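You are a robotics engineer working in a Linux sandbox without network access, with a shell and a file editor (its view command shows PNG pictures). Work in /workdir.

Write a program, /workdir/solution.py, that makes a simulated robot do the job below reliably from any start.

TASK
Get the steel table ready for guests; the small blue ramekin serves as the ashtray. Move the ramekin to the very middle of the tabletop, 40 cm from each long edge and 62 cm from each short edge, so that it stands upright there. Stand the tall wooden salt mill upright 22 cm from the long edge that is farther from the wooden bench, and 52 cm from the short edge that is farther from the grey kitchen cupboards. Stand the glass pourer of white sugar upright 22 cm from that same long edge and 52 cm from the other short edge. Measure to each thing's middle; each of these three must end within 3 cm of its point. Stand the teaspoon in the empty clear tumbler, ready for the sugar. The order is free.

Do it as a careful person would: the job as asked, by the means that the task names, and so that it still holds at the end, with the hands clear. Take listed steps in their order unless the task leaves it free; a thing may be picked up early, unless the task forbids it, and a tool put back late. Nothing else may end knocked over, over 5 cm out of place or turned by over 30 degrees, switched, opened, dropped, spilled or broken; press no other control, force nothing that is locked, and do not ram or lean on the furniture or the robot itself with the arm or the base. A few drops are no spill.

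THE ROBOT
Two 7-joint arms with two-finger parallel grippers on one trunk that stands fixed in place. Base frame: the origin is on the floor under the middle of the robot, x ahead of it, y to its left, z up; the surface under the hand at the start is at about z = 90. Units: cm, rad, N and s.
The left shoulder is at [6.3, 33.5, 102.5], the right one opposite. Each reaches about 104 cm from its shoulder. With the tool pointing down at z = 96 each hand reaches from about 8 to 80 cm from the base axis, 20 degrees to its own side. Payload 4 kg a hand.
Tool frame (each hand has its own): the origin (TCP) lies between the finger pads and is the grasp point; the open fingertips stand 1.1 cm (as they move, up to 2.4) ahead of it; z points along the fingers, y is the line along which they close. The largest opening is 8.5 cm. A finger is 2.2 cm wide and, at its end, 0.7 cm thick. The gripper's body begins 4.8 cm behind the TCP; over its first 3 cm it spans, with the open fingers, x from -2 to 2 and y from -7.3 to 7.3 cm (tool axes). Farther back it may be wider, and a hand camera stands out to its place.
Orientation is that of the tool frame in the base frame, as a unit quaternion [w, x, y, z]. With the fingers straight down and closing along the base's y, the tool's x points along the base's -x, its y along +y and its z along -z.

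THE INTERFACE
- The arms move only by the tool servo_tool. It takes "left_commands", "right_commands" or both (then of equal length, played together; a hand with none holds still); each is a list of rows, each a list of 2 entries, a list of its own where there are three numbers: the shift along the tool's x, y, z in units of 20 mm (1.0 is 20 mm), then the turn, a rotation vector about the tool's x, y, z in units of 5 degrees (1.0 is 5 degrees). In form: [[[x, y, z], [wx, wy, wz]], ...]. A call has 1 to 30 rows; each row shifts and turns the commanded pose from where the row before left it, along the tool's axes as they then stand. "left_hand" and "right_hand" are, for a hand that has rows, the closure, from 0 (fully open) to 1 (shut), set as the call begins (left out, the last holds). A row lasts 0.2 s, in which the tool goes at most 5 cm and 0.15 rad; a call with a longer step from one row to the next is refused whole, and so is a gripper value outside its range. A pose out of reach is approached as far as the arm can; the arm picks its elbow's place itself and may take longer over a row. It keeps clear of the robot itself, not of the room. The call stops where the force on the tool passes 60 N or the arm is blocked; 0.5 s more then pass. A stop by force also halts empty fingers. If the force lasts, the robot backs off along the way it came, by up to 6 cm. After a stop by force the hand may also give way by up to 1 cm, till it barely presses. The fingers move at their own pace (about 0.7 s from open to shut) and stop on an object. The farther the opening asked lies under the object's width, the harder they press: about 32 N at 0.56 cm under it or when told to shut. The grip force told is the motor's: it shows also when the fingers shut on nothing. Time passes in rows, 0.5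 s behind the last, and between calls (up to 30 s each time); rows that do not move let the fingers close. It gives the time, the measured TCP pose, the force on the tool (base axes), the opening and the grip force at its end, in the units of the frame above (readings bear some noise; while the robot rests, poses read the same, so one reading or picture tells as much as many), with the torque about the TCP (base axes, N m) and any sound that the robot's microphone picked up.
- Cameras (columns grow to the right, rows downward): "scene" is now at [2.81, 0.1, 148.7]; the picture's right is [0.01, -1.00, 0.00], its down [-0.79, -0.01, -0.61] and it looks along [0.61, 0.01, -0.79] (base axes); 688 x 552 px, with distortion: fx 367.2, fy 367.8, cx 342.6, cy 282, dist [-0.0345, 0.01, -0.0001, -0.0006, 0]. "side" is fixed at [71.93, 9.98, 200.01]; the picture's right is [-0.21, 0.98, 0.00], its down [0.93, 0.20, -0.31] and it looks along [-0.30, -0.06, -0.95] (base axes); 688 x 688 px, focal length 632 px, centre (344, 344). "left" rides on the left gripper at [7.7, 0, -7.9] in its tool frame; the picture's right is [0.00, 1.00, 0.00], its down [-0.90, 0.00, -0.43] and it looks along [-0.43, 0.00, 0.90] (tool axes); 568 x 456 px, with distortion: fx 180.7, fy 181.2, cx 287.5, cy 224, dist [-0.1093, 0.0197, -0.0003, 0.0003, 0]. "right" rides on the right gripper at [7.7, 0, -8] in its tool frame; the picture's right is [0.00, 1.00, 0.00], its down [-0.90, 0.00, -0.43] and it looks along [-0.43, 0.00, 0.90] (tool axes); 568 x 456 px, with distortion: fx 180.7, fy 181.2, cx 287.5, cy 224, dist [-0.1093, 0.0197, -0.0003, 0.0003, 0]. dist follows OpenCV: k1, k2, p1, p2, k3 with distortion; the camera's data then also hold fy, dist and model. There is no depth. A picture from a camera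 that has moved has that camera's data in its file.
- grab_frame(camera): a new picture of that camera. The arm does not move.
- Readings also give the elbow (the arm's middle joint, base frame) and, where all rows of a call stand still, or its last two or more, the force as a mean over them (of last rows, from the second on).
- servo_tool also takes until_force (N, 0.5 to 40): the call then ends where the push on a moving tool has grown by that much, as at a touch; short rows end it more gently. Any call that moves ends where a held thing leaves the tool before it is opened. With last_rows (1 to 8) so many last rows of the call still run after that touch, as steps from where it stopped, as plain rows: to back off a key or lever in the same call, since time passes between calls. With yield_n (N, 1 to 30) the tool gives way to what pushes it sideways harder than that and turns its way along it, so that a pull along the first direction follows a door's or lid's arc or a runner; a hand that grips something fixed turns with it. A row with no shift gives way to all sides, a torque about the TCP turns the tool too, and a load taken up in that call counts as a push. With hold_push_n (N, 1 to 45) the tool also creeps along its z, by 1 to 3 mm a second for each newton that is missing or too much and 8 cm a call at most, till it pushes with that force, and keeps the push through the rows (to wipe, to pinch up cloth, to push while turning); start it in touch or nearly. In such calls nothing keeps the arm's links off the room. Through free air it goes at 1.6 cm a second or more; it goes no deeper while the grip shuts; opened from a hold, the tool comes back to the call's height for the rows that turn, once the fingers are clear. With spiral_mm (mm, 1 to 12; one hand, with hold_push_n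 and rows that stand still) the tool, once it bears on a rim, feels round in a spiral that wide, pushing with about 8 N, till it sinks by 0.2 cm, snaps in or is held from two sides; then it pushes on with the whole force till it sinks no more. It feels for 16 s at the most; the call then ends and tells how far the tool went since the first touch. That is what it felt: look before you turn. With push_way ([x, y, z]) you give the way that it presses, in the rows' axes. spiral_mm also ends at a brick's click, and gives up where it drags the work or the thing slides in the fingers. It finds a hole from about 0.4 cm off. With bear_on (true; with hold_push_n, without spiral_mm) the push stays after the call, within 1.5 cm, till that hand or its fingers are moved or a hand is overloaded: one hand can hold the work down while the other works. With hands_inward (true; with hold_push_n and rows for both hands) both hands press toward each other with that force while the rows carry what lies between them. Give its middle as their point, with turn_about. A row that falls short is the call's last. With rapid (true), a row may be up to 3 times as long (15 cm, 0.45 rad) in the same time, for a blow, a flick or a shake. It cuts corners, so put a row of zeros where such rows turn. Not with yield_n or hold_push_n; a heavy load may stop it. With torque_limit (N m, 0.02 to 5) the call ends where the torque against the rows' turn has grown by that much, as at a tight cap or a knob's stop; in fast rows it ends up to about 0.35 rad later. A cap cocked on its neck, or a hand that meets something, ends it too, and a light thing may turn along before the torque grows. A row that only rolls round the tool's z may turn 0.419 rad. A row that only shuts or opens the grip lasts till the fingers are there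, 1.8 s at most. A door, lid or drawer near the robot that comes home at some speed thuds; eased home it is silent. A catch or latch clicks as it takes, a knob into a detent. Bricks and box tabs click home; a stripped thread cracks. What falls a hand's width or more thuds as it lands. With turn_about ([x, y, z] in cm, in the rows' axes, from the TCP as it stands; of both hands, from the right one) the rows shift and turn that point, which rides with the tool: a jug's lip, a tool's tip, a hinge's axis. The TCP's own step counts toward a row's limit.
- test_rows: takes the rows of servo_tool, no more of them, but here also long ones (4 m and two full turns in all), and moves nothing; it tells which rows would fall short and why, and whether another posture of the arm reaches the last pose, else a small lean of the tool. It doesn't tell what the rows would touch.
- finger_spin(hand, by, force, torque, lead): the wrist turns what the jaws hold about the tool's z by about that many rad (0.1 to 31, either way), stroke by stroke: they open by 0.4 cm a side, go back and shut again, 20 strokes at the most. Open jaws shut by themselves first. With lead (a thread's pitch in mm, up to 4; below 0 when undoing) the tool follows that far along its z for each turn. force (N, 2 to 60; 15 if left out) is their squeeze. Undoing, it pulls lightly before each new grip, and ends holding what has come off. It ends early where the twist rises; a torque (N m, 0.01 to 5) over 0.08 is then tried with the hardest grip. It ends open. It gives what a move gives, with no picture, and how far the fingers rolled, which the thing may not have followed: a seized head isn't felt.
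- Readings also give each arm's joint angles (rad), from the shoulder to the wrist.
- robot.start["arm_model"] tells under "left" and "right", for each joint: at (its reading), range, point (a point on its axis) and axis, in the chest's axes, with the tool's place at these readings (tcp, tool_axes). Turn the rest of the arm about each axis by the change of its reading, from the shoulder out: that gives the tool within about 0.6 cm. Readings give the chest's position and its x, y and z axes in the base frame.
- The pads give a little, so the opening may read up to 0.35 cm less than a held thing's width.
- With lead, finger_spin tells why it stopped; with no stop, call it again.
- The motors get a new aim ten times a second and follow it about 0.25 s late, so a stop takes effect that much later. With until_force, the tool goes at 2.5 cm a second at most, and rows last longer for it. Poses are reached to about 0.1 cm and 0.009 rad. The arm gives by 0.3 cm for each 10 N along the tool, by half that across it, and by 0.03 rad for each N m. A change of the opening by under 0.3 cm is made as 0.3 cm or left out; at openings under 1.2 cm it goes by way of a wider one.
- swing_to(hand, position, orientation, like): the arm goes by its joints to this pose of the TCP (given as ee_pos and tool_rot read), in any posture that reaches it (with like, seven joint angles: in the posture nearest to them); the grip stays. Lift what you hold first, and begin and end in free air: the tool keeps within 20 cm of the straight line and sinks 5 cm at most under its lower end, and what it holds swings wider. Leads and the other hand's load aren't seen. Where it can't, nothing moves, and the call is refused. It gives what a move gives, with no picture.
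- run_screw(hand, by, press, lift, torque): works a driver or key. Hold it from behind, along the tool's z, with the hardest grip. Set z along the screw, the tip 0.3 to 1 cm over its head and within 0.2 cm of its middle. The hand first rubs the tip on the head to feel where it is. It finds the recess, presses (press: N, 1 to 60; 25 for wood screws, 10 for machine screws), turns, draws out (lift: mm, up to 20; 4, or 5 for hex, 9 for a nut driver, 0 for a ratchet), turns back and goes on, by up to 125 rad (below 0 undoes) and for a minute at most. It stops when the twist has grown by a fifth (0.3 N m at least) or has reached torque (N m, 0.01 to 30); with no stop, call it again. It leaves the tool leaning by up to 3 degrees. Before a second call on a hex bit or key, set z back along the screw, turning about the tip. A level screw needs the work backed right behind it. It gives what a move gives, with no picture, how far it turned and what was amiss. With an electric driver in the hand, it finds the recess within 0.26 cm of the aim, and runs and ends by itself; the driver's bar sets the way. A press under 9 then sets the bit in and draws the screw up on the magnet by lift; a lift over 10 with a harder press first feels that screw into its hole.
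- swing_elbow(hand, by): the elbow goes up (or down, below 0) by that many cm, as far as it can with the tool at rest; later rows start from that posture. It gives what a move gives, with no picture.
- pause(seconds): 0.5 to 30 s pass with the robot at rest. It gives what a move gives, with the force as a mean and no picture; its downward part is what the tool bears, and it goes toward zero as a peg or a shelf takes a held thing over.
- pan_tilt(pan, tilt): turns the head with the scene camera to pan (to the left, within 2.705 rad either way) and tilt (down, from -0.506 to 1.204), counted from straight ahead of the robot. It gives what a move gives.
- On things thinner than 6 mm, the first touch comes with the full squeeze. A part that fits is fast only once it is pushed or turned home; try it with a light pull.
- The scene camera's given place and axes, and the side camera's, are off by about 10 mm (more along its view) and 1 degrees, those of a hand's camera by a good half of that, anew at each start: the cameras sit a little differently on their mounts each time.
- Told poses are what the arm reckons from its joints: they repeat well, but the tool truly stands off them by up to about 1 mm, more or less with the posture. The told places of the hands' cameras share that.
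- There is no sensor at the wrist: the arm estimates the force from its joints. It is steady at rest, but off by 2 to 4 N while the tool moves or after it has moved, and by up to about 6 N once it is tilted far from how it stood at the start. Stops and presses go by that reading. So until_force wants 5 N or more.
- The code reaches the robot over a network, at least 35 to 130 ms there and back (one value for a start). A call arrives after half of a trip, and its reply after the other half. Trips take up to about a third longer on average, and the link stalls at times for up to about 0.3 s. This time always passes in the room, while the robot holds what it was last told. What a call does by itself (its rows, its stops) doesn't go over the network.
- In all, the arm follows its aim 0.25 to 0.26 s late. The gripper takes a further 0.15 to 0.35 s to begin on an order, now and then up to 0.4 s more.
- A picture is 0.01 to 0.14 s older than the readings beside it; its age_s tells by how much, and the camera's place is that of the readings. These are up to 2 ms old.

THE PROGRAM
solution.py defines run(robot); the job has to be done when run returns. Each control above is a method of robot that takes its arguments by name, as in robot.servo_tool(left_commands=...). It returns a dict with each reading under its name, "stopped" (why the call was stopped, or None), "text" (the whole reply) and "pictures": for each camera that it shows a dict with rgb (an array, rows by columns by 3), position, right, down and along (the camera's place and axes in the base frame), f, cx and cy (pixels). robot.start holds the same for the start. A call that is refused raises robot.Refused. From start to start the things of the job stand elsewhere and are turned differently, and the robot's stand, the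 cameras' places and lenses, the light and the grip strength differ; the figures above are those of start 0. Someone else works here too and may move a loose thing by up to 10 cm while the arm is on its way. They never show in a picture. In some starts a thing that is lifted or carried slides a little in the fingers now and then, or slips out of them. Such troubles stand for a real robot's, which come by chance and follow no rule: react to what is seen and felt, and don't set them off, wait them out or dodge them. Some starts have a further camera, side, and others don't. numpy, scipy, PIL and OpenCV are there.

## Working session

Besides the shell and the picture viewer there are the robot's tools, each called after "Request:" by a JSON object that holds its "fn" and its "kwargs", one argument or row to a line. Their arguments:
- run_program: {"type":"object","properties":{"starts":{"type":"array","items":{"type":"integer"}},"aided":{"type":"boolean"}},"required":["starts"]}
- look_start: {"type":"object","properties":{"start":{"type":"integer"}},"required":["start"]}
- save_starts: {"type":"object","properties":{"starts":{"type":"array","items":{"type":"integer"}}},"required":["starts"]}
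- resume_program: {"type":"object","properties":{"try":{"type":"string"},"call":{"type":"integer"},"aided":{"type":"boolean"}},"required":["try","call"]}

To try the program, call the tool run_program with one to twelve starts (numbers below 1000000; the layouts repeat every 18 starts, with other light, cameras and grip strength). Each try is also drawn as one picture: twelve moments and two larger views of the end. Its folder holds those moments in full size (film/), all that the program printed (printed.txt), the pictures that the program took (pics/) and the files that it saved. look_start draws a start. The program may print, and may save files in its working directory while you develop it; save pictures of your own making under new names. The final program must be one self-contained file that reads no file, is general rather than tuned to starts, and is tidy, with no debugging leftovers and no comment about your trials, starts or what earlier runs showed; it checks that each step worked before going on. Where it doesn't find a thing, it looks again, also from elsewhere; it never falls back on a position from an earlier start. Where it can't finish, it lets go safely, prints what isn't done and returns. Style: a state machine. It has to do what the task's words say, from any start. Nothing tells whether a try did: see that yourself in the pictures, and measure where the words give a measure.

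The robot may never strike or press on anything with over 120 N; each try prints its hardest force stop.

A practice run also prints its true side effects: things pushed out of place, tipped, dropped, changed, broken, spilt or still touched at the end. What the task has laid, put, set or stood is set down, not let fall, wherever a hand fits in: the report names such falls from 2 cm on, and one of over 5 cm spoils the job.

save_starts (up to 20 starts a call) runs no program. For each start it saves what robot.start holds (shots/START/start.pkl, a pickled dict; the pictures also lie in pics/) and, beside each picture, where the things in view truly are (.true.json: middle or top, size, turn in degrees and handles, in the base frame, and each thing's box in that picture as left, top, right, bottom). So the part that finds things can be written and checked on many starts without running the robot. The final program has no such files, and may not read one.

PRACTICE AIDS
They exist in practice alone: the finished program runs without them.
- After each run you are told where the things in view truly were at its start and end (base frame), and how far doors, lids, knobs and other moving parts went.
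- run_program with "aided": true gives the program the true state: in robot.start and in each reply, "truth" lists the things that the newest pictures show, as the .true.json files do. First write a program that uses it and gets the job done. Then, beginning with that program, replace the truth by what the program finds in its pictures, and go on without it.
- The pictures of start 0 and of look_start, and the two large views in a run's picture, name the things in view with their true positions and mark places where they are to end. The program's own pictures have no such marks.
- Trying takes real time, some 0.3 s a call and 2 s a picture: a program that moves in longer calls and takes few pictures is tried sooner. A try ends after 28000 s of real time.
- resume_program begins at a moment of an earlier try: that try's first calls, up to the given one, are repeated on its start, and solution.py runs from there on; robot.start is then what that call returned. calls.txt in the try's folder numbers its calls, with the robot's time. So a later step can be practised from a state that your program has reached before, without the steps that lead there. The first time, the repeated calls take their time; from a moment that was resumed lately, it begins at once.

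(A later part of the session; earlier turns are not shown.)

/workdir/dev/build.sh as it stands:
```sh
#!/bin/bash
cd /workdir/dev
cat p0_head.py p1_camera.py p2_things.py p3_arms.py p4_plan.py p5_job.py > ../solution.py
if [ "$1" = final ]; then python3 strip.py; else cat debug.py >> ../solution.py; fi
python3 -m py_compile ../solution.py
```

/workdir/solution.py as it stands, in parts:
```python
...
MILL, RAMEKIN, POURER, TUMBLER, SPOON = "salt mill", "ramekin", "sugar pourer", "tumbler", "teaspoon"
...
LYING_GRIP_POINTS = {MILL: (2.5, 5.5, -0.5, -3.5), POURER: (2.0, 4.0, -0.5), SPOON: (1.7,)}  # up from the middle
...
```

```bash
cd /workdir; sed -n 860,1260p solution.py
```

```text
    def thing_poses(self, tools):
        turned = tools[..., 3:] * [1, self.way] + [math.pi * (self.way < 0), self.pitch]
        return np.concatenate([tools[..., :3] + axes_of(tools) @ self.offset, turned], -1)

    def tool_poses(self, things):
        tools = things.copy()
        tools[..., 3:] = (things[..., 3:] - [math.pi * (self.way < 0), self.pitch]) * [1, self.way]
        tools[..., :3] -= axes_of(tools) @ self.offset
        return tools


@dataclass
class Plan:
    name: str
    arm: Arm
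    grip: Grip
    hold: Hold
    grasp: np.ndarray
    release: np.ndarray
    cost: float
    approach: list = None
    carry: list = None

    @property
    def length(self):
        return np.linalg.norm((self.release - self.grasp)[:2])

    def swept(self):
        """Balls in the base frame that cover hand and load along the whole way."""
        way = [backed_off(self.grasp, HOVER), self.grasp, *self.carry, self.release, backed_off(self.release, HOVER)]
        balls = np.concatenate([hand_balls(OPENINGS[self.name]), load_balls(self.name, self.hold)])
        centres = placed(balls, sampled(np.array(way), 4))
        return np.column_stack([centres.reshape(-1, 3), np.tile(balls[:, 3], len(centres))])


def grips_for(name, sighting):
    if sighting.lying:
        leans, best, weight = ((-12, 0, 10, 20), 0.1, 40) if name == SPOON else ((0, 12, 24), 0.4, 10)
    else:
        leans, best, weight = (12, 20, 28, 36), 0.4, 10
    sides = (1, -1) if sighting.lying or name == RAMEKIN else (1,)
    points, poorer_view = (LYING_GRIP_POINTS[name], 1.5) if sighting.lying else ((0.0,), 0.0)
    return [Grip(lean, side, along, weight * (lean - best) ** 2 + poorer_view * (side < 0) + 4 * rank)
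            for lean in np.radians(leans) for side in sides for rank, along in enumerate(points)]


def grasp_poses(name, sighting, grip, yaws, table):
    """Tool poses that take a thing: a standing one with each of the headings, a lying one across its length."""
    if not sighting.lying:
        height, aside = GRIP_POINTS[name]
        places = np.append(sighting.xy, table.z + height) + grip.side * aside * heading(yaws + math.pi / 2)
        return np.column_stack([places, yaws, np.full(len(yaws), grip.lean)])
    toward, back = sighting.pose[3] + math.pi * (name != SPOON), grip.along
    tip, sin = fingertip(np.mean(HELD_WIDTHS[name])), math.sin(grip.lean)
    height = table.z + tip * math.cos(grip.lean) + 1.1 * abs(sin)
    if name == SPOON:
        back += tip * sin
    else:
        height = max(height + 0.4, sighting.pose[2])
    place = np.append(sighting.xy, height) - back * heading(toward)
    return np.array([[*place, toward + math.pi * (grip.side < 0), grip.side * grip.lean]])


def hold_at(grasp, sighting):
    thing = sighting.pose if sighting.lying else np.array([*sighting.pose[:3], grasp[3], sighting.pose[4]])
    return Hold.between(grasp, thing)


def load_balls(name, hold):
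    """Balls in the tool frame that cover the held thing."""
    shape = SHAPES[name]
    if name == SPOON:
        balls = np.array([(6, 0, 0, 1.0), (4, 0, 0, 1.2), (1.5, 0, 0, 0.7), (-4.5, 0, 0, 0.6), (-6.5, 0, 0, 0.6)])
    else:
        along, turn = grid_of(np.linspace(-1, 1, int(shape.height / 4) + 2) * (shape.height / 2 - 1), full_circle(8)).T
        radius = shape.radius - 0.8
        balls = np.column_stack([along, radius * np.cos(turn), radius * np.sin(turn), np.ones(len(turn))])
    tool = np.zeros(5)
    return np.column_stack([placed(balls, hold.thing_poses(tool)) @ axes_of(tool), balls[:, 3]])


def hangs(thing):
    """Whether a pose is that of the spoon with its bowl down."""
    return thing[4] < -0.7


def entry_pose(hold, release):
    """From where the held thing goes straight to its release pose."""
    thing = hold.thing_poses(release)
    if hangs(thing):
        return shifted(release, unit(UP - axes_of(thing)[:, 0]) * (SHAPES[TUMBLER].height + 2.8))
    return shifted(release, CARRY_HEIGHTS[0] * UP)


def sampled(waypoints, count):
    """Evenly spaced poses along each leg of paths given as arrays (..., waypoint, 5)."""
    shares = np.linspace(0, 1, count)[:, None]
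    legs = waypoints[..., :-1, None, :] * (1 - shares) + waypoints[..., 1:, None, :] * shares
    return legs.reshape(waypoints.shape[:-2] + (-1, 5))


def simplified(waypoints):
    """Drops the waypoints that lie on the straight way between their neighbours."""
    kept = [waypoints[0]]
    for pose, following in zip(waypoints[1:], waypoints[2:]):
        line = np.linspace(kept[-1], following, 201)
        if np.abs((line - pose) * [1, 1, 1, 20, 20]).max(1).min() > 0.3:
            kept.append(pose)
    return kept + [waypoints[-1]]


def short_legs(waypoints):
    """The waypoints after the first, with further ones wherever a leg is long."""
    return [pose for start, end in zip(waypoints, waypoints[1:])
            for pose in np.linspace(start, end, 2 + int(np.linalg.norm((end - start)[:3]) / LONGEST_LEG))[1:]]


class Planner:
    """Chooses hand, grip and ways that keep the arm within its reach and everything clear of other things."""

    def __init__(self, tabletop, arms, least_gap, misses):
        self.tabletop, self.table, self.arms = tabletop, tabletop.table, arms
        self.least_gap, self.misses = least_gap, misses

    def cost(self, arm, waypoints, balls, without=(), count=12, grounded=False):
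        """The cost of paths (..., waypoint, 5); infinite where they can't be taken.

        On grounded paths the fingers may come down to the table."""
        poses = sampled(np.asarray(waypoints), count)
        centres = placed(balls, poses)
        gaps = np.min(self.tabletop.gap(centres, without) - balls[:, 3], -1)
        aloft = balls[:, 3] > (2 if grounded else 0)
        gaps = np.minimum(gaps, np.min(centres[..., aloft, 2] - balls[aloft, 3], -1) - self.table.z + 0.5)
        tight, strain = np.maximum(4 - gaps, 0) ** 2, arm.strain(poses)
        cost = tight.max(-1) + tight.mean(-1) + 6 * strain ** 2
        return np.where((gaps.min(-1) < self.least_gap) | (strain > 1), np.inf, cost)

    def travel(self, arm, goal):
        """Waypoints for the empty hand from where it is to a pose, over the top of everything, or None."""
        start, routes = arm.pose, []
        for turns, level, eased in itertools.product((-1, 0, 1), self.table.z + np.array([27, 23, 18]), (0, 1)):
            end = np.array([*goal[:3], start[3] + wrap(goal[3] - start[3]) + turns * 2 * math.pi, goal[4]])
            rise, sink = (shifted(pose, max(level - pose[2], 0) * UP) for pose in (start, end))
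            for pose in (rise, sink)[:2 * eased]:
                pose[4] += 0.3 * unit(pose[:2] - arm.shoulder[:2]) @ heading(pose[3])[:2]
            half = (rise + sink) / 2
            for place, lean in itertools.product((half[:3], [42, 20 * arm.side, level]), (half[4], 0.0, 0.35, -0.35)):
                routes.append([start, rise, np.array([*place, half[3], lean]), sink, end])
        routes = np.array(routes)
        legs = np.diff(routes, axis=1)
        costs = (self.cost(arm, routes, hand_balls(WIDE_OPEN)) + 0.03 * np.linalg.norm(legs[..., :3], axis=-1).sum(-1)
                 + 0.5 * np.abs(legs[..., 3:]).sum((1, 2)) + 0.3 * np.maximum(self.table.z + 27 - routes[:, 2, 2], 0))
        return simplified(routes[costs.argmin()])[1:] if np.isfinite(costs.min()) else None

    def drop_risk(self, name, ways):
        """The share of each way on which a thing that slipped would land on something or near the table's edge."""
        below = ways * [1, 1, 0] + (self.table.z + 1.5) * UP
        room = np.minimum(self.table.margin(below), self.tabletop.gap(below, (name,)))
        return np.clip(1 - room / 6, 0, 1).mean(-1)

    def carry(self, arm, name, hold, start, release):
        """The cost of the cheapest way for a held thing to its entry pose, as low as it can be, and its waypoints.

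        The thing may rise straight up from whatever it rests against."""
        load, entry = load_balls(name, hold), entry_pose(hold, release)
        balls = np.concatenate([hand_balls(HELD_WIDTHS[name][1]), load])
        untouched = balls[self.tabletop.gap(placed(balls, start), (name,)) > balls[:, 3] + self.least_gap]
        floor = start[2] - (hull_points(name, hold.thing_poses(start))[:, 2].min() - self.table.z)
        corners = self.table.to_base(grid_of(np.arange(-35.0, 0, 7), np.arange(-49.0, 50, 7), [0.0]))[:, :2]
        corners = np.vstack([(start[:2] + entry[:2]) / 2, corners])
        first, second = (np.linalg.norm(corners - pose[:2], axis=1) + 0.1 for pose in (start, entry))
        detour = first + second - first[0] - second[0]
        corners, first, second, detour = (values[detour < 30] for values in (corners, first, second, detour))
        tilted = abs(entry[4] - start[4]) > 0.3
        best = np.inf, None
        for lift, turns, late in itertools.product(CARRY_HEIGHTS, (0, -1, 1), (False, True)[:1 + tilted]):
            end = np.array([*entry[:3], start[3] + wrap(entry[3] - start[3]) + turns * 2 * math.pi, entry[4]])
            base = (0.5 if name == SPOON else 2.0) * (lift - CARRY_HEIGHTS[0]) + abs(end[3] - start[3])
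            if base >= best[0] or abs(end[3] - start[3]) > 5.5:
                continue
            rise, sink = (shifted(pose, max(floor + lift - pose[2], 0) * UP) for pose in (start, end))
            middles = rise + (sink - rise) * (first / (first + second))[:, None]
            middles[:, :2] = corners
            if late:
                middles[:, 2::2] = rise[2::2]
            routes = np.array([[rise, middle, sink] for middle in middles])
            aloft = (first + second) * (middles[:, 2] - rise[2]) + second * (sink[2] - rise[2])
            costs = self.cost(arm, routes, balls, (name,), 18) + 0.2 * detour + 0.5 * (detour > 0) + 0.006 * aloft
            costs += 10 * self.drop_risk(name, hold.thing_poses(sampled(routes, 9))[..., :3])
            costs += base + max(self.cost(arm, [start, rise], untouched, (name,), grounded=True),
                                self.cost(arm, [sink, end], balls, (name,), grounded=True)) / 4
            if costs.min() < best[0]:
                best = costs.min(), simplified([start, *routes[costs.argmin()], end])
        return best

    def rim_gaps(self, tools):
        """How far the hand stays from the tumbler's wall in each pose."""
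        hand, shape = hand_balls(RELEASE_OPENINGS[SPOON]), SHAPES[TUMBLER]
        centres = placed(hand, tools) - np.append(self.tabletop.things[TUMBLER].xy, self.table.z + shape.height)
        beside = np.hypot(centres[..., 0], centres[..., 1]) - shape.radius
        return np.min(np.hypot(beside, np.maximum(centres[..., 2], 0)) - hand[:, 3], -1)

    def releases(self, arm, name, hold, targets):
        """Tool poses that let go at the targets, with the costs of coming down to each and backing off from it.

        The spoon goes as deep into the tumbler as the hand's room over the rim allows."""
        releases, balls = hold.tool_poses(targets), hand_balls(RELEASE_OPENINGS[name])
        without, raised = (name,), np.zeros(len(targets))
        if hangs(targets[0]):
            without += (TUMBLER,)
            for _ in range(10):
                raised += 0.2 * (self.rim_gaps(releases + np.outer(raised, [0, 0, 1, 0, 0])) < 0.3)
            releases[:, 2] += raised
        else:
            balls = np.concatenate([balls, load_balls(name, hold)])
        paths = [[backed_off(pose, HOVER), pose, entry_pose(hold, pose)] for pose in releases]
        return releases, self.cost(arm, paths, balls, without, 6, True) + np.where(raised < 1.7, 3 * raised, np.inf)

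    def route(self, plan, start):
        """Completes a plan with the way for its thing from a pose on; tells whether there is one."""
        cost, waypoints = self.carry(plan.arm, plan.name, plan.hold, start, plan.release)
        if waypoints is not None:
            plan.cost, plan.carry, plan.release[3] = plan.cost + cost, short_legs(waypoints), waypoints[-1][3]
        return waypoints is not None

    def complete(self, plan):
        """Completes a plan with the empty hand's way to the thing as well; tells whether there are both."""
        plan.approach = self.travel(plan.arm, backed_off(plan.grasp, HOVER))
        if plan.approach is None:
            return False
        plan.grasp[3] = plan.approach[-1][3]
        return self.route(plan, plan.grasp)

    def plans(self, name, targets):
        """Yields whole plans for taking a thing to one of the target poses, the cheaper ones first."""
        sighting, drafts = self.tabletop.things[name], []
        for arm, grip in itertools.product(self.arms if len(targets) else [], grips_for(name, sighting)):
            grasps = grasp_poses(name, sighting, grip, full_circle(24), self.table)
            hold = hold_at(grasps[0], sighting)
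            releases, costs = self.releases(arm, name, hold, targets)
            paths = [[backed_off(pose, HOVER), pose] for pose in grasps]
            costs += sum(5 * (miss.grip.side == grip.side) + 4 * (miss.grip.lean == grip.lean) + 2 * (miss.arm is arm)
                         for miss in self.misses if miss.name == name)
            costs = costs + grip.cost + self.cost(arm, paths, hand_balls(OPENINGS[name]), (name,), 6, True)[:, None]
            for index in np.argsort(costs + np.abs(wrap(grasps[:, None, 3] - releases[:, 3])), None)[:9:4]:
                i, j = np.unravel_index(index, costs.shape)
                if np.isfinite(costs[i, j]):
                    drafts.append(Plan(name, arm, grip, hold, grasps[i].copy(), releases[j].copy(), costs[i, j]))
        finished = filter(self.complete, sorted(drafts, key=lambda d: d.cost))
        while batch := list(itertools.islice(finished, 5)):
            yield from sorted(batch, key=lambda p: p.cost)

    def onward_plans(self, plan, targets):
        """The same for a thing that is already in the hand."""
        if not len(targets):
            return []
        start, (releases, costs) = plan.arm.pose, self.releases(plan.arm, plan.name, plan.hold, targets)
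        way = np.abs(wrap(releases[:, 3] - start[3])) + np.linalg.norm(releases[:, :2] - start[:2], axis=1)
        drafts = [Plan(plan.name, plan.arm, plan.grip, plan.hold, start, releases[k].copy(), costs[k], [])
                  for k in np.argsort(costs + way)[:16:3] if np.isfinite(costs[k])]
        return sorted((draft for draft in drafts if self.route(draft, start)), key=lambda p: p.cost + p.length / 2)

    def suppose(self, tabletop):
        return Planner(tabletop, self.arms, self.least_gap, self.misses)

    def best_plan(self, name):
        return next(self.plans(name, self.tabletop.targets(name)), None)

    def schedule(self, names, known):
        """The cost of doing the things in their best order, and that order.

        `known` keeps what has been worked out for each set of things still to do."""
        if frozenset(names) not in known:
            best = STUCK_COST * len(names), names
            for name in names:
                if plan := self.best_plan(name):
                    rest = [other for other in names if other != name]
                    cost, order = self.suppose(self.tabletop.after(plan)).schedule(rest, known)
                    best = min(best, (plan.cost + cost, [name, *order]))
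                if best[0] < EASY_COST * len(names):
                    break
            known[frozenset(names)] = best
        return known[frozenset(names)]

    def proposals(self, names, movable):
        """Plans for the next move: a thing to its goal or else, where all are stuck, another out of the way."""
        top = self.tabletop
        for name in self.schedule(names, {})[1]:
            yield from self.plans(name, top.targets(name))
        for count, name in itertools.product((1, 2), [name for name in names if not self.best_plan(name)]):
            for others in itertools.combinations([other for other in movable if other != name], count):
                if freed := self.suppose(top.without(*others)).best_plan(name):
                    yield from self.clearing_plans(others, freed.swept())

    def clearing_plans(self, names, balls):
        """Plans that take those of the things that are in the balls' way to a spare spot."""
        for name in names:
            sighting = self.tabletop.things[name]
            if np.min(body_distance(name, sighting.pose, balls[:, :3]) - balls[:, 3]) < 2:
                yield from self.plans(name, self.tabletop.spare_targets(name, sighting.xy, balls))


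def first_followed(plans):
    """The first plan that the robot itself finds within its reach."""
    for plan in plans:
        waypoints = [*plan.approach, *simplified([plan.grasp, *plan.carry]), plan.release]
        if plan.arm.can_follow([*waypoints, backed_off(plan.release, HOVER)]):
            return plan
    return None


# ---------------------------------------------------------------- the job

SURVEY_STOPS = ((38, 30, 123, -math.pi / 2, 0.0), (44, 24, 126, 0.0, 0.56), (52, 29, 126, 0.0, 0.56),
                (40, 32, 126, 0.0, 0.56))  # for the left hand; the right one mirrors it
LOOKOUTS = ((-28, 14), (-28, -14), (-28, 42), (-28, -42), (-6, -42), (-6, -14), (-6, 14), (-6, 42))  # on the table
HEAD_AHEAD, HEAD_TURNS = (0.0, 0.9), ((0.45, 0.95), (-0.45, 0.95))
MOST_TRIES, MOST_REROUTES, MOST_REFUSALS = 14, 6, 3


@dataclass
class Tabletop:
    """What is known of the table: where it stands, the job's things on it, and the clutter."""
    table: Table
    things: dict
    spoon_home: bool = False
    clutter: Clutter = None
    last_spots: dict = field(default_factory=dict)

    @property
    def wanted(self):
        return [name for name in SHAPES if not (name == SPOON and self.spoon_home)]

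    @property
    def missing(self):
        return [name for name in self.wanted if name not in self.things]

    def without(self, *names):
        return replace(self, things={name: sighting for name, sighting in self.things.items() if name not in names})

    def after(self, plan):
        """The table as it will be once a plan has been carried out."""
        pose = plan.hold.thing_poses(plan.release)
        if hangs(pose):
            return replace(self.without(SPOON), spoon_home=True)
        return replace(self, things={**self.things, plan.name: Sighting(pose)})

    def goal(self, name):
        return self.table.to_base([*GOALS[name], 0])[:2]

    def is_done(self, name, tolerance=1.6):
        if name == SPOON:
            return self.spoon_home and TUMBLER in self.things
        sighting = self.things.get(name)
        return bool(sighting and not sighting.lying and np.linalg.norm(sighting.xy - self.goal(name)) < tolerance)

    def map_clutter(self, cloud):
        """Takes for clutter whatever rises from the table away from the job's things and their goals."""
        named_poses = [(name, sighting.pose) for name, sighting in self.things.items()]
        self.clutter = Clutter(cloud, named_poses + [(name, self.targets(name)[0]) for name in GOALS], self.table)

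    def gap(self, points, without):
        """The distance from points to the nearest thing or clutter."""
        gap = self.clutter.distance(points, SPOON in without) if self.clutter else np.full(points.shape[:-1], 99.0)
        for name, sighting in self.things.items():
            if name not in without:
                gap = np.minimum(gap, body_distance(name, sighting.pose, points))
                if name == TUMBLER and self.spoon_home:
                    gap = np.minimum(gap, body_distance(name, sighting.pose, points - 3 * UP) - 2.5)
        return gap

    def targets(self, name):
        """The poses in which a thing may be let go at its goal."""
        if name != SPOON:
            return resting_poses(name, self.goal(name), full_circle(24), self.table)
        if TUMBLER not in self.things:
            return np.zeros((0, 5))
        return np.concatenate([spoon_in_tumbler(self.things[TUMBLER], self.table, full_circle(24), [slant],
                                                [4 * math.tan(slant)], [0]) for slant in (0.36, 0.48)])

    def spare_targets(self, name, near, keep_clear=()):
        """Poses at a few free spots near a point, off the other things' goals and clear of the given balls."""
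        shape = SHAPES[name]
        spots = np.append(near, self.table.z + 2) + grid_of(*[np.arange(-30.0, 31, 3)] * 2, [0.0])
        room = shape.height / 2 if name == SPOON else shape.radius
        free = (self.table.margin(spots) > room + 1.5) & (self.gap(spots, (name,)) > room + 2.5)
        for other in GOALS.keys() - {name}:
            free &= np.linalg.norm(spots[:, :2] - self.goal(other), axis=1) > room + 7
        for ball in keep_clear:
            if ball[2] - ball[3] < self.table.z + shape.height + 1:
                free &= np.linalg.norm(spots[:, :2] - ball[:2], axis=1) > room + ball[3] + 2
        spots = spots[free, :2]
        nearest = spots[np.argsort(np.linalg.norm(spots - near, axis=1))[:36:5]]
        return resting_poses(name, nearest, full_circle(24), self.table)

    def handier_targets(self, name):
        """Spare poses that bring a thing well toward the middle of the robot's edge, or a toppled one upright."""
        front, sighting = self.table.to_base([-28, 0, 0])[:2], self.things[name]
        if sighting.lying and name != SPOON:
            return self.spare_targets(name, sighting.xy)
        targets = self.spare_targets(name, front)
```

```bash
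cd /workdir; sed -n 1260,1670p solution.py; cat dev/topple.py dev/topple2.py
```

```text
        targets = self.spare_targets(name, front)
        return targets[np.linalg.norm(targets[:, :2] - front, axis=1) < np.linalg.norm(sighting.xy - front) - 8]

    def spots(self, name, reach):
        """The free spots of the table, within reach of where a thing was last seen."""
        spots = self.table.to_base(grid_of(np.arange(-39.5, 30, 0.6), np.arange(-61.5, 62, 0.6), [1.0]))
        if name in self.things:
            spots = spots[np.linalg.norm(spots[:, :2] - self.things[name].xy, axis=1) < reach]
        return spots[self.clutter.distance(spots, name == SPOON) > 0, :2] if self.clutter else spots[:, :2]

    def toppling_spots(self, name):
        """The free spots that a thing may have fallen and rolled to from where it last was."""
        spots = self.spots(name, np.inf)[::2]
        spots = spots[np.linalg.norm(spots - self.last_spots.get(name, np.inf), axis=1) < 30]
        return spots[self.gap(np.insert(spots, 2, self.table.z + 3, axis=1), (name,)) > 2]

    def look_for(self, names, evidences, reach=np.inf):
        """Sightings of those things that the views show, where they were or within reach of there."""
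        seen, near = {}, {}

        def accept(name, sighting):
            seen[name] = sighting
            for evidence in evidences:
                if name != TUMBLER:
                    evidence.hide(hull_points(name, sighting.pose))

        for name in names:
            near[name] = best_of(refine(name, e, self.things[name].pose) for e in evidences if name in self.things)
            if near[name].score > SHAPES[name].least_score + 0.08:
                accept(name, near[name])
        for name in [name for name in names if name not in seen]:
            spots, least = self.spots(name, reach), SHAPES[name].least_score
            for other in seen.values():
                spots = spots[np.linalg.norm(spots - other.xy, axis=1) > 4]
            found = best_of(search(name, e, spots, self.table) for e in evidences)
            may_lie = name in (MILL, POURER) and (reach == np.inf or self.things[name].lying)
            if may_lie and max(found.score, near[name].score) < least:
                found = best_of(search(name, e, self.toppling_spots(name), self.table, lying=True) for e in evidences)
                least *= 0.9
            if found.score > max(least, near[name].score + 0.1):
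                accept(name, found)
            elif near[name].score > 0.6 * least:
                accept(name, near[name])
        return seen

    def shows_spoon_home(self, evidence):
        """Whether a hand's view shows the spoon standing in the tumbler, with either face up."""
        poses = np.concatenate([
            spoon_in_tumbler(self.things[TUMBLER], self.table, full_circle(60), face * np.arange(0.3, 0.8, 0.08),
                             face * np.arange(0, 2.6, 0.6), np.arange(-1.5, 1.6, 0.5)) for face in (1, -1)])
        return best_pose(SPOON, evidence, poses).score > 0.23


class State(Enum):
    MEASURE = auto()
    SURVEY = auto()
    LOOK_AGAIN = auto()
    CHOOSE = auto()
    DOUBT = auto()
    APPROACH = auto()
    AIM = auto()
    CLOSE_IN = auto()
    GRIP = auto()
    CARRY = auto()
    REROUTE = auto()
    ABANDON = auto()
    SET_DOWN = auto()
    INSERT = auto()
    RISE = auto()
    LET_GO = auto()
    CHECK_SPOON = auto()
    FINISH = auto()
    END = auto()


class Job:
    """The state machine; each state's method does one step, checks it and returns the next state."""

    def __init__(self, robot):
        self.link = Link(robot)
        self.arms = self.link.arms
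        self.top = self.cloud = self.plan = self.likeness = None
        self.tries = dict.fromkeys((SPOON, RAMEKIN, MILL, POURER), 0)
        self.lookouts, self.misses, self.refuted, self.doubted, self.set_aside = [], [], {}, set(), set()
        self.reroutes, self.firm, self.surveyed = 0, True, False

    def run(self):
        state, refusals = State.MEASURE, 0
        while state is not State.END:
            try:
                state = getattr(self, state.name.lower())()
            except self.link.robot.Refused as refusal:
                print("A call was refused:", refusal)
                refusals += 1
                if self.holding() and refusals <= 2 * MOST_REFUSALS:
                    state = State.REROUTE if refusals <= MOST_REFUSALS else State.ABANDON
                else:
                    state = State.SURVEY if self.top and refusals <= MOST_REFUSALS else State.FINISH

    # -- helpers

    def planner(self, least_gap):
        return Planner(self.top, self.arms, least_gap, self.misses)

    def next_plan(self, names, movable):
        """A move for these things: with room to spare, else a tight one, else one to a handier spot."""
        roomy, tight = self.planner(0.6), self.planner(-0.4)
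        return first_followed(itertools.chain(
            roomy.proposals(names, movable), tight.proposals(names, movable),
            (plan for name in names for plan in tight.plans(name, self.top.handier_targets(name)))))

    def evidence(self, camera):
        evidence = Evidence(self.link.view(camera), self.top.table)
        for arm in self.arms:
            if arm.name != camera:
                evidence.hide_balls(arm.balls())
        return evidence

    def disturbed(self, evidences, names):
        """Notes which of the things clearly stand elsewhere now, and tells whether there are any."""
        things = self.top.things
        seen = self.top.look_for([name for name in SHAPES if name in names and name in things], evidences, 12)
        moved = {name: sighting for name, sighting in seen.items()
                 if sighting.differs(things[name]) and sighting.score > SHAPES[name].least_score + 0.12}
        things.update(moved)
        return bool(moved)

    def holding(self):
        if self.plan is None:
            return False
        least, most = HELD_WIDTHS[self.plan.name]
        return least < self.plan.arm.opening < most

    def missed(self):
        """Notes that the grip didn't come off, so that the next one differs; every third time it distrusts the spot."""
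        name = self.plan.name
        self.misses.append(self.plan)
        if sum(miss.name == name for miss in self.misses) % 3 == 0:
            self.refuted[name] = self.top.things[name].xy
        return State.LET_GO

    def load_pose(self):
        return self.plan.hold.thing_poses(self.plan.arm.pose)

    def slid(self, view):
        """Whether the held thing looks different in the hand's camera than it did at the last look."""
        before, self.likeness = self.likeness, Likeness(view, hull_points(self.plan.name, self.load_pose()))
        return before is not None and self.plan.name != SPOON and before.match(view) < 0.6

    def note_left(self):
        """Takes the thing that was held to be on the table under the hand, until it has been seen."""
        name, pose = self.plan.name, self.load_pose()
        self.top.things[name] = Sighting(resting_poses(name, pose[:2], pose[3:4], self.top.table)[0])

    def travel(self, arm, goal):
        """Takes an empty hand to a pose over the top of everything. Returns why that stopped, or None."""
        route = self.planner(-1.0).travel(arm, goal)
        if route is None:
            route = [shifted(arm.pose, max(self.top.table.z + 27 - arm.pose[2], 0) * UP), goal]
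        return next(filter(None, map(arm.move, route)), None)

    def park(self, arms):
        for arm in arms:
            if not arm.parked and self.travel(arm, arm.park):
                arm.move(shifted(arm.pose, 5 * UP))
                self.travel(arm, arm.park)
            if arm.parked:
                arm.unwind()

    def look_down_on(self, spot):
        """The view of the hand that gets its camera over a spot most easily, or else as near as it can."""
        shorts, yaws, leans = grid_of((0, 10, 20, 30), full_circle(12), (0.1, 0.3, 0.5, 0.7)).T
        places = np.insert(spot - np.outer(shorts, unit(spot)), 2, self.top.table.z + 27, axis=1)
        poses = np.column_stack([places - 6 * heading(yaws), yaws, leans])
        strains = np.array([arm.strain(poses[:, None]) for arm in self.arms]) + 0.5 * np.abs(leans - 0.4) + shorts / 12
        which, best = np.unravel_index(strains.argmin(), strains.shape)
        self.park([self.arms[1 - which]])
        self.travel(self.arms[which], poses[best])
        return self.evidence(self.arms[which].name)

    # -- states

    def measure(self):
        """Finds the tabletop, the cameras' mounting errors and the clutter from a few views of each hand."""
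        link = self.link
        views = [View(arm.name, link.robot.start["pictures"][arm.name], link.mounts) for arm in self.arms]
        for stop in SURVEY_STOPS:
            link.move({arm: np.multiply(stop, [1, arm.side, 1, arm.side, 1]) for arm in self.arms})
            views += [link.view(arm.name) for arm in self.arms]
        link.move({arm: arm.park for arm in self.arms})
        views.append(link.turn_head(*HEAD_AHEAD))
        table, confirmed = fit_table(views, guess_table(views[-1]), link.mounts)
        if not confirmed:
            views += [link.turn_head(*turn) for turn in (*HEAD_TURNS, HEAD_AHEAD)]
            table, confirmed = fit_table(views, guess_table(views[-1]), link.mounts)
        if not confirmed:
            print("The tabletop's edges were not found.")
            return State.FINISH
        self.cloud = np.concatenate([stereo_points(views[k], [views[k + 2], views[k + 4]], table) for k in (4, 5)])
        self.top = Tabletop(table, {})
        return State.SURVEY

    def survey(self):
        """Takes the hands out of the way and looks the whole table over."""
        self.park(self.arms)
        top, self.surveyed = self.top, True
        top.last_spots.update({name: sighting.xy for name, sighting in top.things.items()})
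        top.things = {name: sighting for name, sighting in top.look_for(top.wanted, [self.evidence("scene")]).items()
                      if np.linalg.norm(sighting.xy - self.refuted.get(name, np.inf)) > 2}
        self.lookouts = [top.last_spots[name] for name in top.missing if name in top.last_spots]
        self.lookouts += [top.table.to_base([*spot, 0])[:2] for spot in LOOKOUTS]
        return State.LOOK_AGAIN if top.missing else State.CHOOSE

    def look_again(self):
        """Looks for what is missing with a hand's camera, from over one spot after another."""
        top, evidence = self.top, self.look_down_on(self.lookouts.pop(0))
        for name in top.things.keys() - {TUMBLER}:
            evidence.hide(hull_points(name, top.things[name].pose))
        top.things.update(top.look_for(top.missing, [evidence]))
        if top.missing and self.lookouts:
            return State.LOOK_AGAIN
        self.park(self.arms)
        return State.CHOOSE

    def choose(self):
        """Picks the next move. A thing is taken off its goal once at most to make room, and then goes back last."""
        top = self.top
        if top.clutter is None:
            top.map_clutter(self.cloud)
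        known = [name for name, tries in self.tries.items() if tries < MOST_TRIES and name in top.things]
        movable = [name for name in known if not (name in self.set_aside and top.is_done(name))]
        waiting = [name for name in known if not top.is_done(name) and len(top.targets(name))]
        self.plan = (self.next_plan([name for name in waiting if name not in self.set_aside], movable)
                     or self.next_plan([name for name in waiting if name in self.set_aside], movable))
        if self.plan is None:
            return State.DOUBT if self.surveyed else State.SURVEY
        if top.is_done(self.plan.name):
            self.set_aside.add(self.plan.name)
        self.tries[self.plan.name] += 1
        self.reroutes, self.firm, self.likeness, self.surveyed = 0, True, None, False
        return State.APPROACH

    def doubt(self):
        """With no move left, what isn't done may have been seen wrongly; once, a hand has to find it anew."""
        names = {name for name in self.tries if not self.top.is_done(name)}
        if SPOON in names:
            names.add(TUMBLER)
        names &= self.top.things.keys() - self.doubted
        self.doubted |= names
        self.refuted.update({name: self.top.things[name].xy for name in names})
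        return State.SURVEY if names else State.FINISH

    def approach(self):
        """Brings the open hand over the thing, with a look round before it sinks."""
        plan, arm = self.plan, self.plan.arm
        self.park([other for other in self.arms if other is not arm])
        if arm.move(plan.approach.pop(0)):
            return State.SURVEY
        if not plan.approach:
            return State.AIM
        if len(plan.approach) == 1 and self.disturbed([self.evidence(arm.name), self.evidence("scene")], SHAPES):
            return State.CHOOSE
        return State.APPROACH

    def aim(self):
        """Measures the thing from close by and corrects the grasp; the other things have to be where they were."""
        plan, arm, top = self.plan, self.plan.arm, self.top
        hand, expected = self.evidence(arm.name), top.things[plan.name]
        sighting = top.look_for([plan.name], [hand], 12).get(plan.name)
        if sighting is None:
            self.refuted[plan.name] = expected.xy
            self.misses.append(plan)
            return State.SURVEY
        top.things[plan.name] = sighting
        if self.disturbed([hand, self.evidence("scene")], SHAPES.keys() - {plan.name}) or sighting.differs(expected):
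            return State.CHOOSE
        grasp = grasp_poses(plan.name, sighting, plan.grip, plan.grasp[3:4], top.table)[0]
        plan.grasp = np.array([*grasp[:3], plan.grasp[3] + wrap(grasp[3] - plan.grasp[3]), grasp[4]])
        return State.CLOSE_IN

    def close_in(self):
        """Brings the fingertips near the thing and looks whether it is still there."""
        plan, arm, top = self.plan, self.plan.arm, self.top
        arm.set_opening(OPENINGS[plan.name])
        if arm.move(backed_off(plan.grasp, LAST_LOOK), 1.5):
            return self.missed()
        sighting = top.look_for([plan.name], [self.evidence(arm.name)], 12).get(plan.name)
        if sighting is None or sighting.differs(top.things[plan.name], 1.1):
            top.things[plan.name] = sighting or top.things[plan.name]
            return self.missed()
        return State.GRIP

    def grip(self):
        """Goes in gently and shuts the fingers; for the spoon they first feel for the table."""
        plan, arm = self.plan, self.plan.arm
        if plan.name == SPOON:
            arm.move(shifted(plan.grasp, 0.8 * UP), 0.5, until_force=9)
            arm.move(shifted(plan.grasp, -0.9 * UP), 0.12, until_force=6)
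        else:
            arm.move(plan.grasp, 0.5, until_force=9)
        if np.linalg.norm(arm.pose[:3] - plan.grasp[:3]) > 0.9:
            return self.missed()
        arm.set_opening(0)
        if not self.holding():
            return self.missed()
        self.slid(self.link.view(arm.name))
        del self.top.things[plan.name]
        self.refuted.pop(plan.name, None)
        plan.carry.insert(0, shifted(arm.pose, 2 * UP))
        return State.CARRY

    def carry(self):
        """One leg of the way, then a look at the load and at the other things."""
        plan, arm = self.plan, self.plan.arm
        stopped = arm.move(plan.carry.pop(0), CARRY_STEP)
        evidences = [self.evidence(arm.name), self.evidence("scene")]
        if not self.holding():
            return State.RISE
        if self.slid(evidences[0].view) and plan.carry:
            self.firm, stopped = False, "the load slid"
        for evidence in evidences:
            evidence.hide(hull_points(plan.name, self.load_pose()))
        if self.disturbed(evidences, SHAPES) or stopped:
            return State.REROUTE
        if plan.carry:
            return State.CARRY
        return State.INSERT if hangs(plan.hold.thing_poses(plan.release)) else State.SET_DOWN

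    def reroute(self):
        """Finds a new way for the held thing: to its goal while the grip is firm, or else to a spare spot."""
        top, plan = self.top, self.plan
        self.reroutes += 1
        choices = [top.spare_targets(plan.name, self.load_pose()[:2])] if self.reroutes <= MOST_REROUTES else []
        if self.firm and self.reroutes <= MOST_REROUTES / 2:
            choices.insert(0, top.targets(plan.name))
        new_plan = first_followed(onward for targets in choices for least_gap in (0.6, -1.0)
                                  for onward in self.planner(least_gap).onward_plans(plan, targets))
        if new_plan is None:
            return State.ABANDON
        self.plan = new_plan
        return State.CARRY

    def abandon(self):
        """With no way on, the held thing is to go straight down."""
        plan = self.plan
        height = hull_points(plan.name, self.load_pose())[:, 2].min() - self.top.table.z
        plan.release = shifted(plan.arm.pose, -height * UP)
        return State.SET_DOWN

    def set_down(self):
        """Lowers the thing till the table bears it; a touch that comes early or not at all is felt for once more."""
        plan, arm = self.plan, self.plan.arm
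        for depth in (1.2, 4.5):
            touched = arm.move(shifted(plan.release, -depth * UP), 0.25, until_force=7)
            if touched and arm.pose[2] < plan.release[2] + 1:
                break
        self.note_left()
        return State.LET_GO

    def insert(self):
        """Lowers the spoon into the tumbler; if it meets something high up, it is drawn out for another try."""
        plan, arm = self.plan, self.plan.arm
        entry = arm.pose
        arm.move(plan.release, 0.5, until_force=8)
        if self.holding() and arm.pose[2] > plan.release[2] + 3.5:
            arm.move(entry, 1.0)
            return State.REROUTE
        return State.LET_GO

    def rise(self):
        """After a thing has slipped out, lifts the shut fingers clear of it before they open."""
        arm = self.plan.arm
        print("The", self.plan.name, "slipped out of the fingers.")
        self.note_left()
        arm.move(shifted(arm.pose, 5 * UP), 1.5)
        return State.LET_GO

    def let_go(self):
        """Opens the fingers and backs off."""
        plan, arm = self.plan, self.plan.arm
        at_tumbler = plan.name == SPOON and hangs(self.load_pose())
        arm.set_opening(max(RELEASE_OPENINGS[plan.name], arm.opening))
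        arm.move(backed_off(arm.pose, HOVER), 1.5)
        arm.set_opening(WIDE_OPEN)
        return State.CHECK_SPOON if at_tumbler and TUMBLER in self.top.things else State.SURVEY

    def check_spoon(self):
        """Looks whether the spoon stands in the tumbler: from where the hand is, then from above."""
        top = self.top
        for from_above in (False, True):
            hand = self.look_down_on(top.things[TUMBLER].xy) if from_above else self.evidence(self.plan.arm.name)
            if top.shows_spoon_home(hand):
                self.top = replace(top.without(SPOON), spoon_home=True)
                break
        return State.SURVEY

    def finish(self):
        undone = [name for name in self.tries if not (self.top and self.top.is_done(name, 2.6))]
        print("Not done: " + ", ".join(undone) if undone else "The table is ready.")
        return State.END


def run(robot):
    Job(robot).run()


_choose = Job.choose
def _topple(self):
    Job.choose = _choose
    top = self.top; top.map_clutter(self.cloud); xy = top.things[MILL].xy; arm = self.arms[1]; best = None
    for a in full_circle(24):
        h = heading(a); base = np.append(xy, top.table.z + 3)
        line = base + np.outer(np.arange(3, 26, 2), h)
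        back = base + 12 * UP - np.outer(np.arange(4, 12, 2), h)
        room = min(top.gap(line, (MILL,)).min(), top.table.margin(line).min(), top.gap(back, (MILL,)).min() + 3)
        if best is None or room > best[0]: best = room, a
    h = heading(best[1]); yaw = arm.pose[3] + wrap(0.8 - arm.pose[3])
    p = np.array([*(xy - 7 * h[:2]), top.table.z + 15.5, yaw, 0.2])
    print("topple", best)
    self.travel(arm, shifted(p, 9 * UP)); arm.set_opening(0); arm.move(p, 1.0)
    arm.move(shifted(arm.pose, 10.5 * h), 0.6); arm.move(shifted(arm.pose, 8 * UP)); arm.set_opening(8.5)
    return State.SURVEY
Job.choose = _topple

VICTIM = POURER


_choose = Job.choose
def _topple(self):
    Job.choose = _choose
    top = self.top; top.map_clutter(self.cloud); xy = top.things[VICTIM].xy; arm = self.arms[0]; best = None
    for a in full_circle(24):
        h = heading(a); base = np.append(xy, top.table.z + 3)
        line = base + np.outer(np.arange(3, 26, 2), h)
        back = base + 12 * UP - np.outer(np.arange(4, 12, 2), h)
        room = min(top.gap(line, (VICTIM,)).min(), top.table.margin(line).min(), top.gap(back, (VICTIM,)).min() + 3)
        if best is None or room > best[0]: best = room, a
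    h = heading(best[1]); yaw = arm.pose[3] + wrap(-0.8 - arm.pose[3])
    p = np.array([*(xy - 7.5 * h[:2]), top.table.z + SHAPES[VICTIM].height - 2.3, yaw, 0.2])
    print("topple", best)
    self.travel(arm, shifted(p, 9 * UP)); arm.set_opening(0); arm.move(p, 1.0)
    arm.move(shifted(arm.pose, 10 * h), 0.6); arm.move(shifted(arm.pose, 8 * UP)); arm.set_opening(8.5)
    return State.SURVEY
Job.choose = _topple
```

```bash
cd /workdir/dev && cat > pointhook.py <<'EOF'

import random as _random
_point = _random.SystemRandom().choice((5.5, -0.5, -3.5))
LYING_GRIP_POINTS[MILL] = (_point,)
print("mill grip point", _point)
EOF
./build.sh && cat topple.py pointhook.py >> ../solution.py && python3 -c "import ast;ast.parse(open('../solution.py').read())"; tail -30 ../solution.py; cat /tmp/r0.txt /tmp/r1.txt
```

```text
_call = Link.call
Link.count = 0
def _counted(self, control, **arguments):
    self.count += 1
    return _call(self, control, **arguments)
Link.call = _counted


_choose = Job.choose
def _topple(self):
    Job.choose = _choose
    top = self.top; top.map_clutter(self.cloud); xy = top.things[MILL].xy; arm = self.arms[1]; best = None
    for a in full_circle(24):
        h = heading(a); base = np.append(xy, top.table.z + 3)
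        line = base + np.outer(np.arange(3, 26, 2), h)
        back = base + 12 * UP - np.outer(np.arange(4, 12, 2), h)
        room = min(top.gap(line, (MILL,)).min(), top.table.margin(line).min(), top.gap(back, (MILL,)).min() + 3)
        if best is None or room > best[0]: best = room, a
    h = heading(best[1]); yaw = arm.pose[3] + wrap(0.8 - arm.pose[3])
    p = np.array([*(xy - 7 * h[:2]), top.table.z + 15.5, yaw, 0.2])
    print("topple", best)
    self.travel(arm, shifted(p, 9 * UP)); arm.set_opening(0); arm.move(p, 1.0)
    arm.move(shifted(arm.pose, 10.5 * h), 0.6); arm.move(shifted(arm.pose, 8 * UP)); arm.set_opening(8.5)
    return State.SURVEY
Job.choose = _topple

import random as _random
_point = _random.SystemRandom().choice((5.5, -0.5, -3.5))
LYING_GRIP_POINTS[MILL] = (_point,)
print("mill grip point", _point)
0 sal [-24.4 -21.5] 255 sal sug  5
2 sal [-12.5  -1.5] 105 sal sug  6
4 sal [-31.   -6.6] 151 sal sug  4
6 sal [-32.6   2.8] 254 sug sal  6
8 sal [-32.6  12.7] 128 sal sug  4
10 sal [-21.4 -17.3] 383 sal sug  3
12 sal [-37.    6.4] 92 sal sug  3
14 sal [-31.  -23.5] 282 sug sal  8
1 sug [-16.7   0.8] 58 sal* sug sal  5
3 tea [-11.6   2.3] 34 tea sug  5
5 sug [-22.9  -9.7] 207 sug tea sal  10
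7 tea [-22.   -0.3] 320 tea ram sal sug  8
9 sug [-22.4  14.9] 242 sal* sug sal  6
11 tea [-30.8 -27.9] 52 tea sal sug  4
13 sug [-14.2  -2.3] 347 sug  1
```

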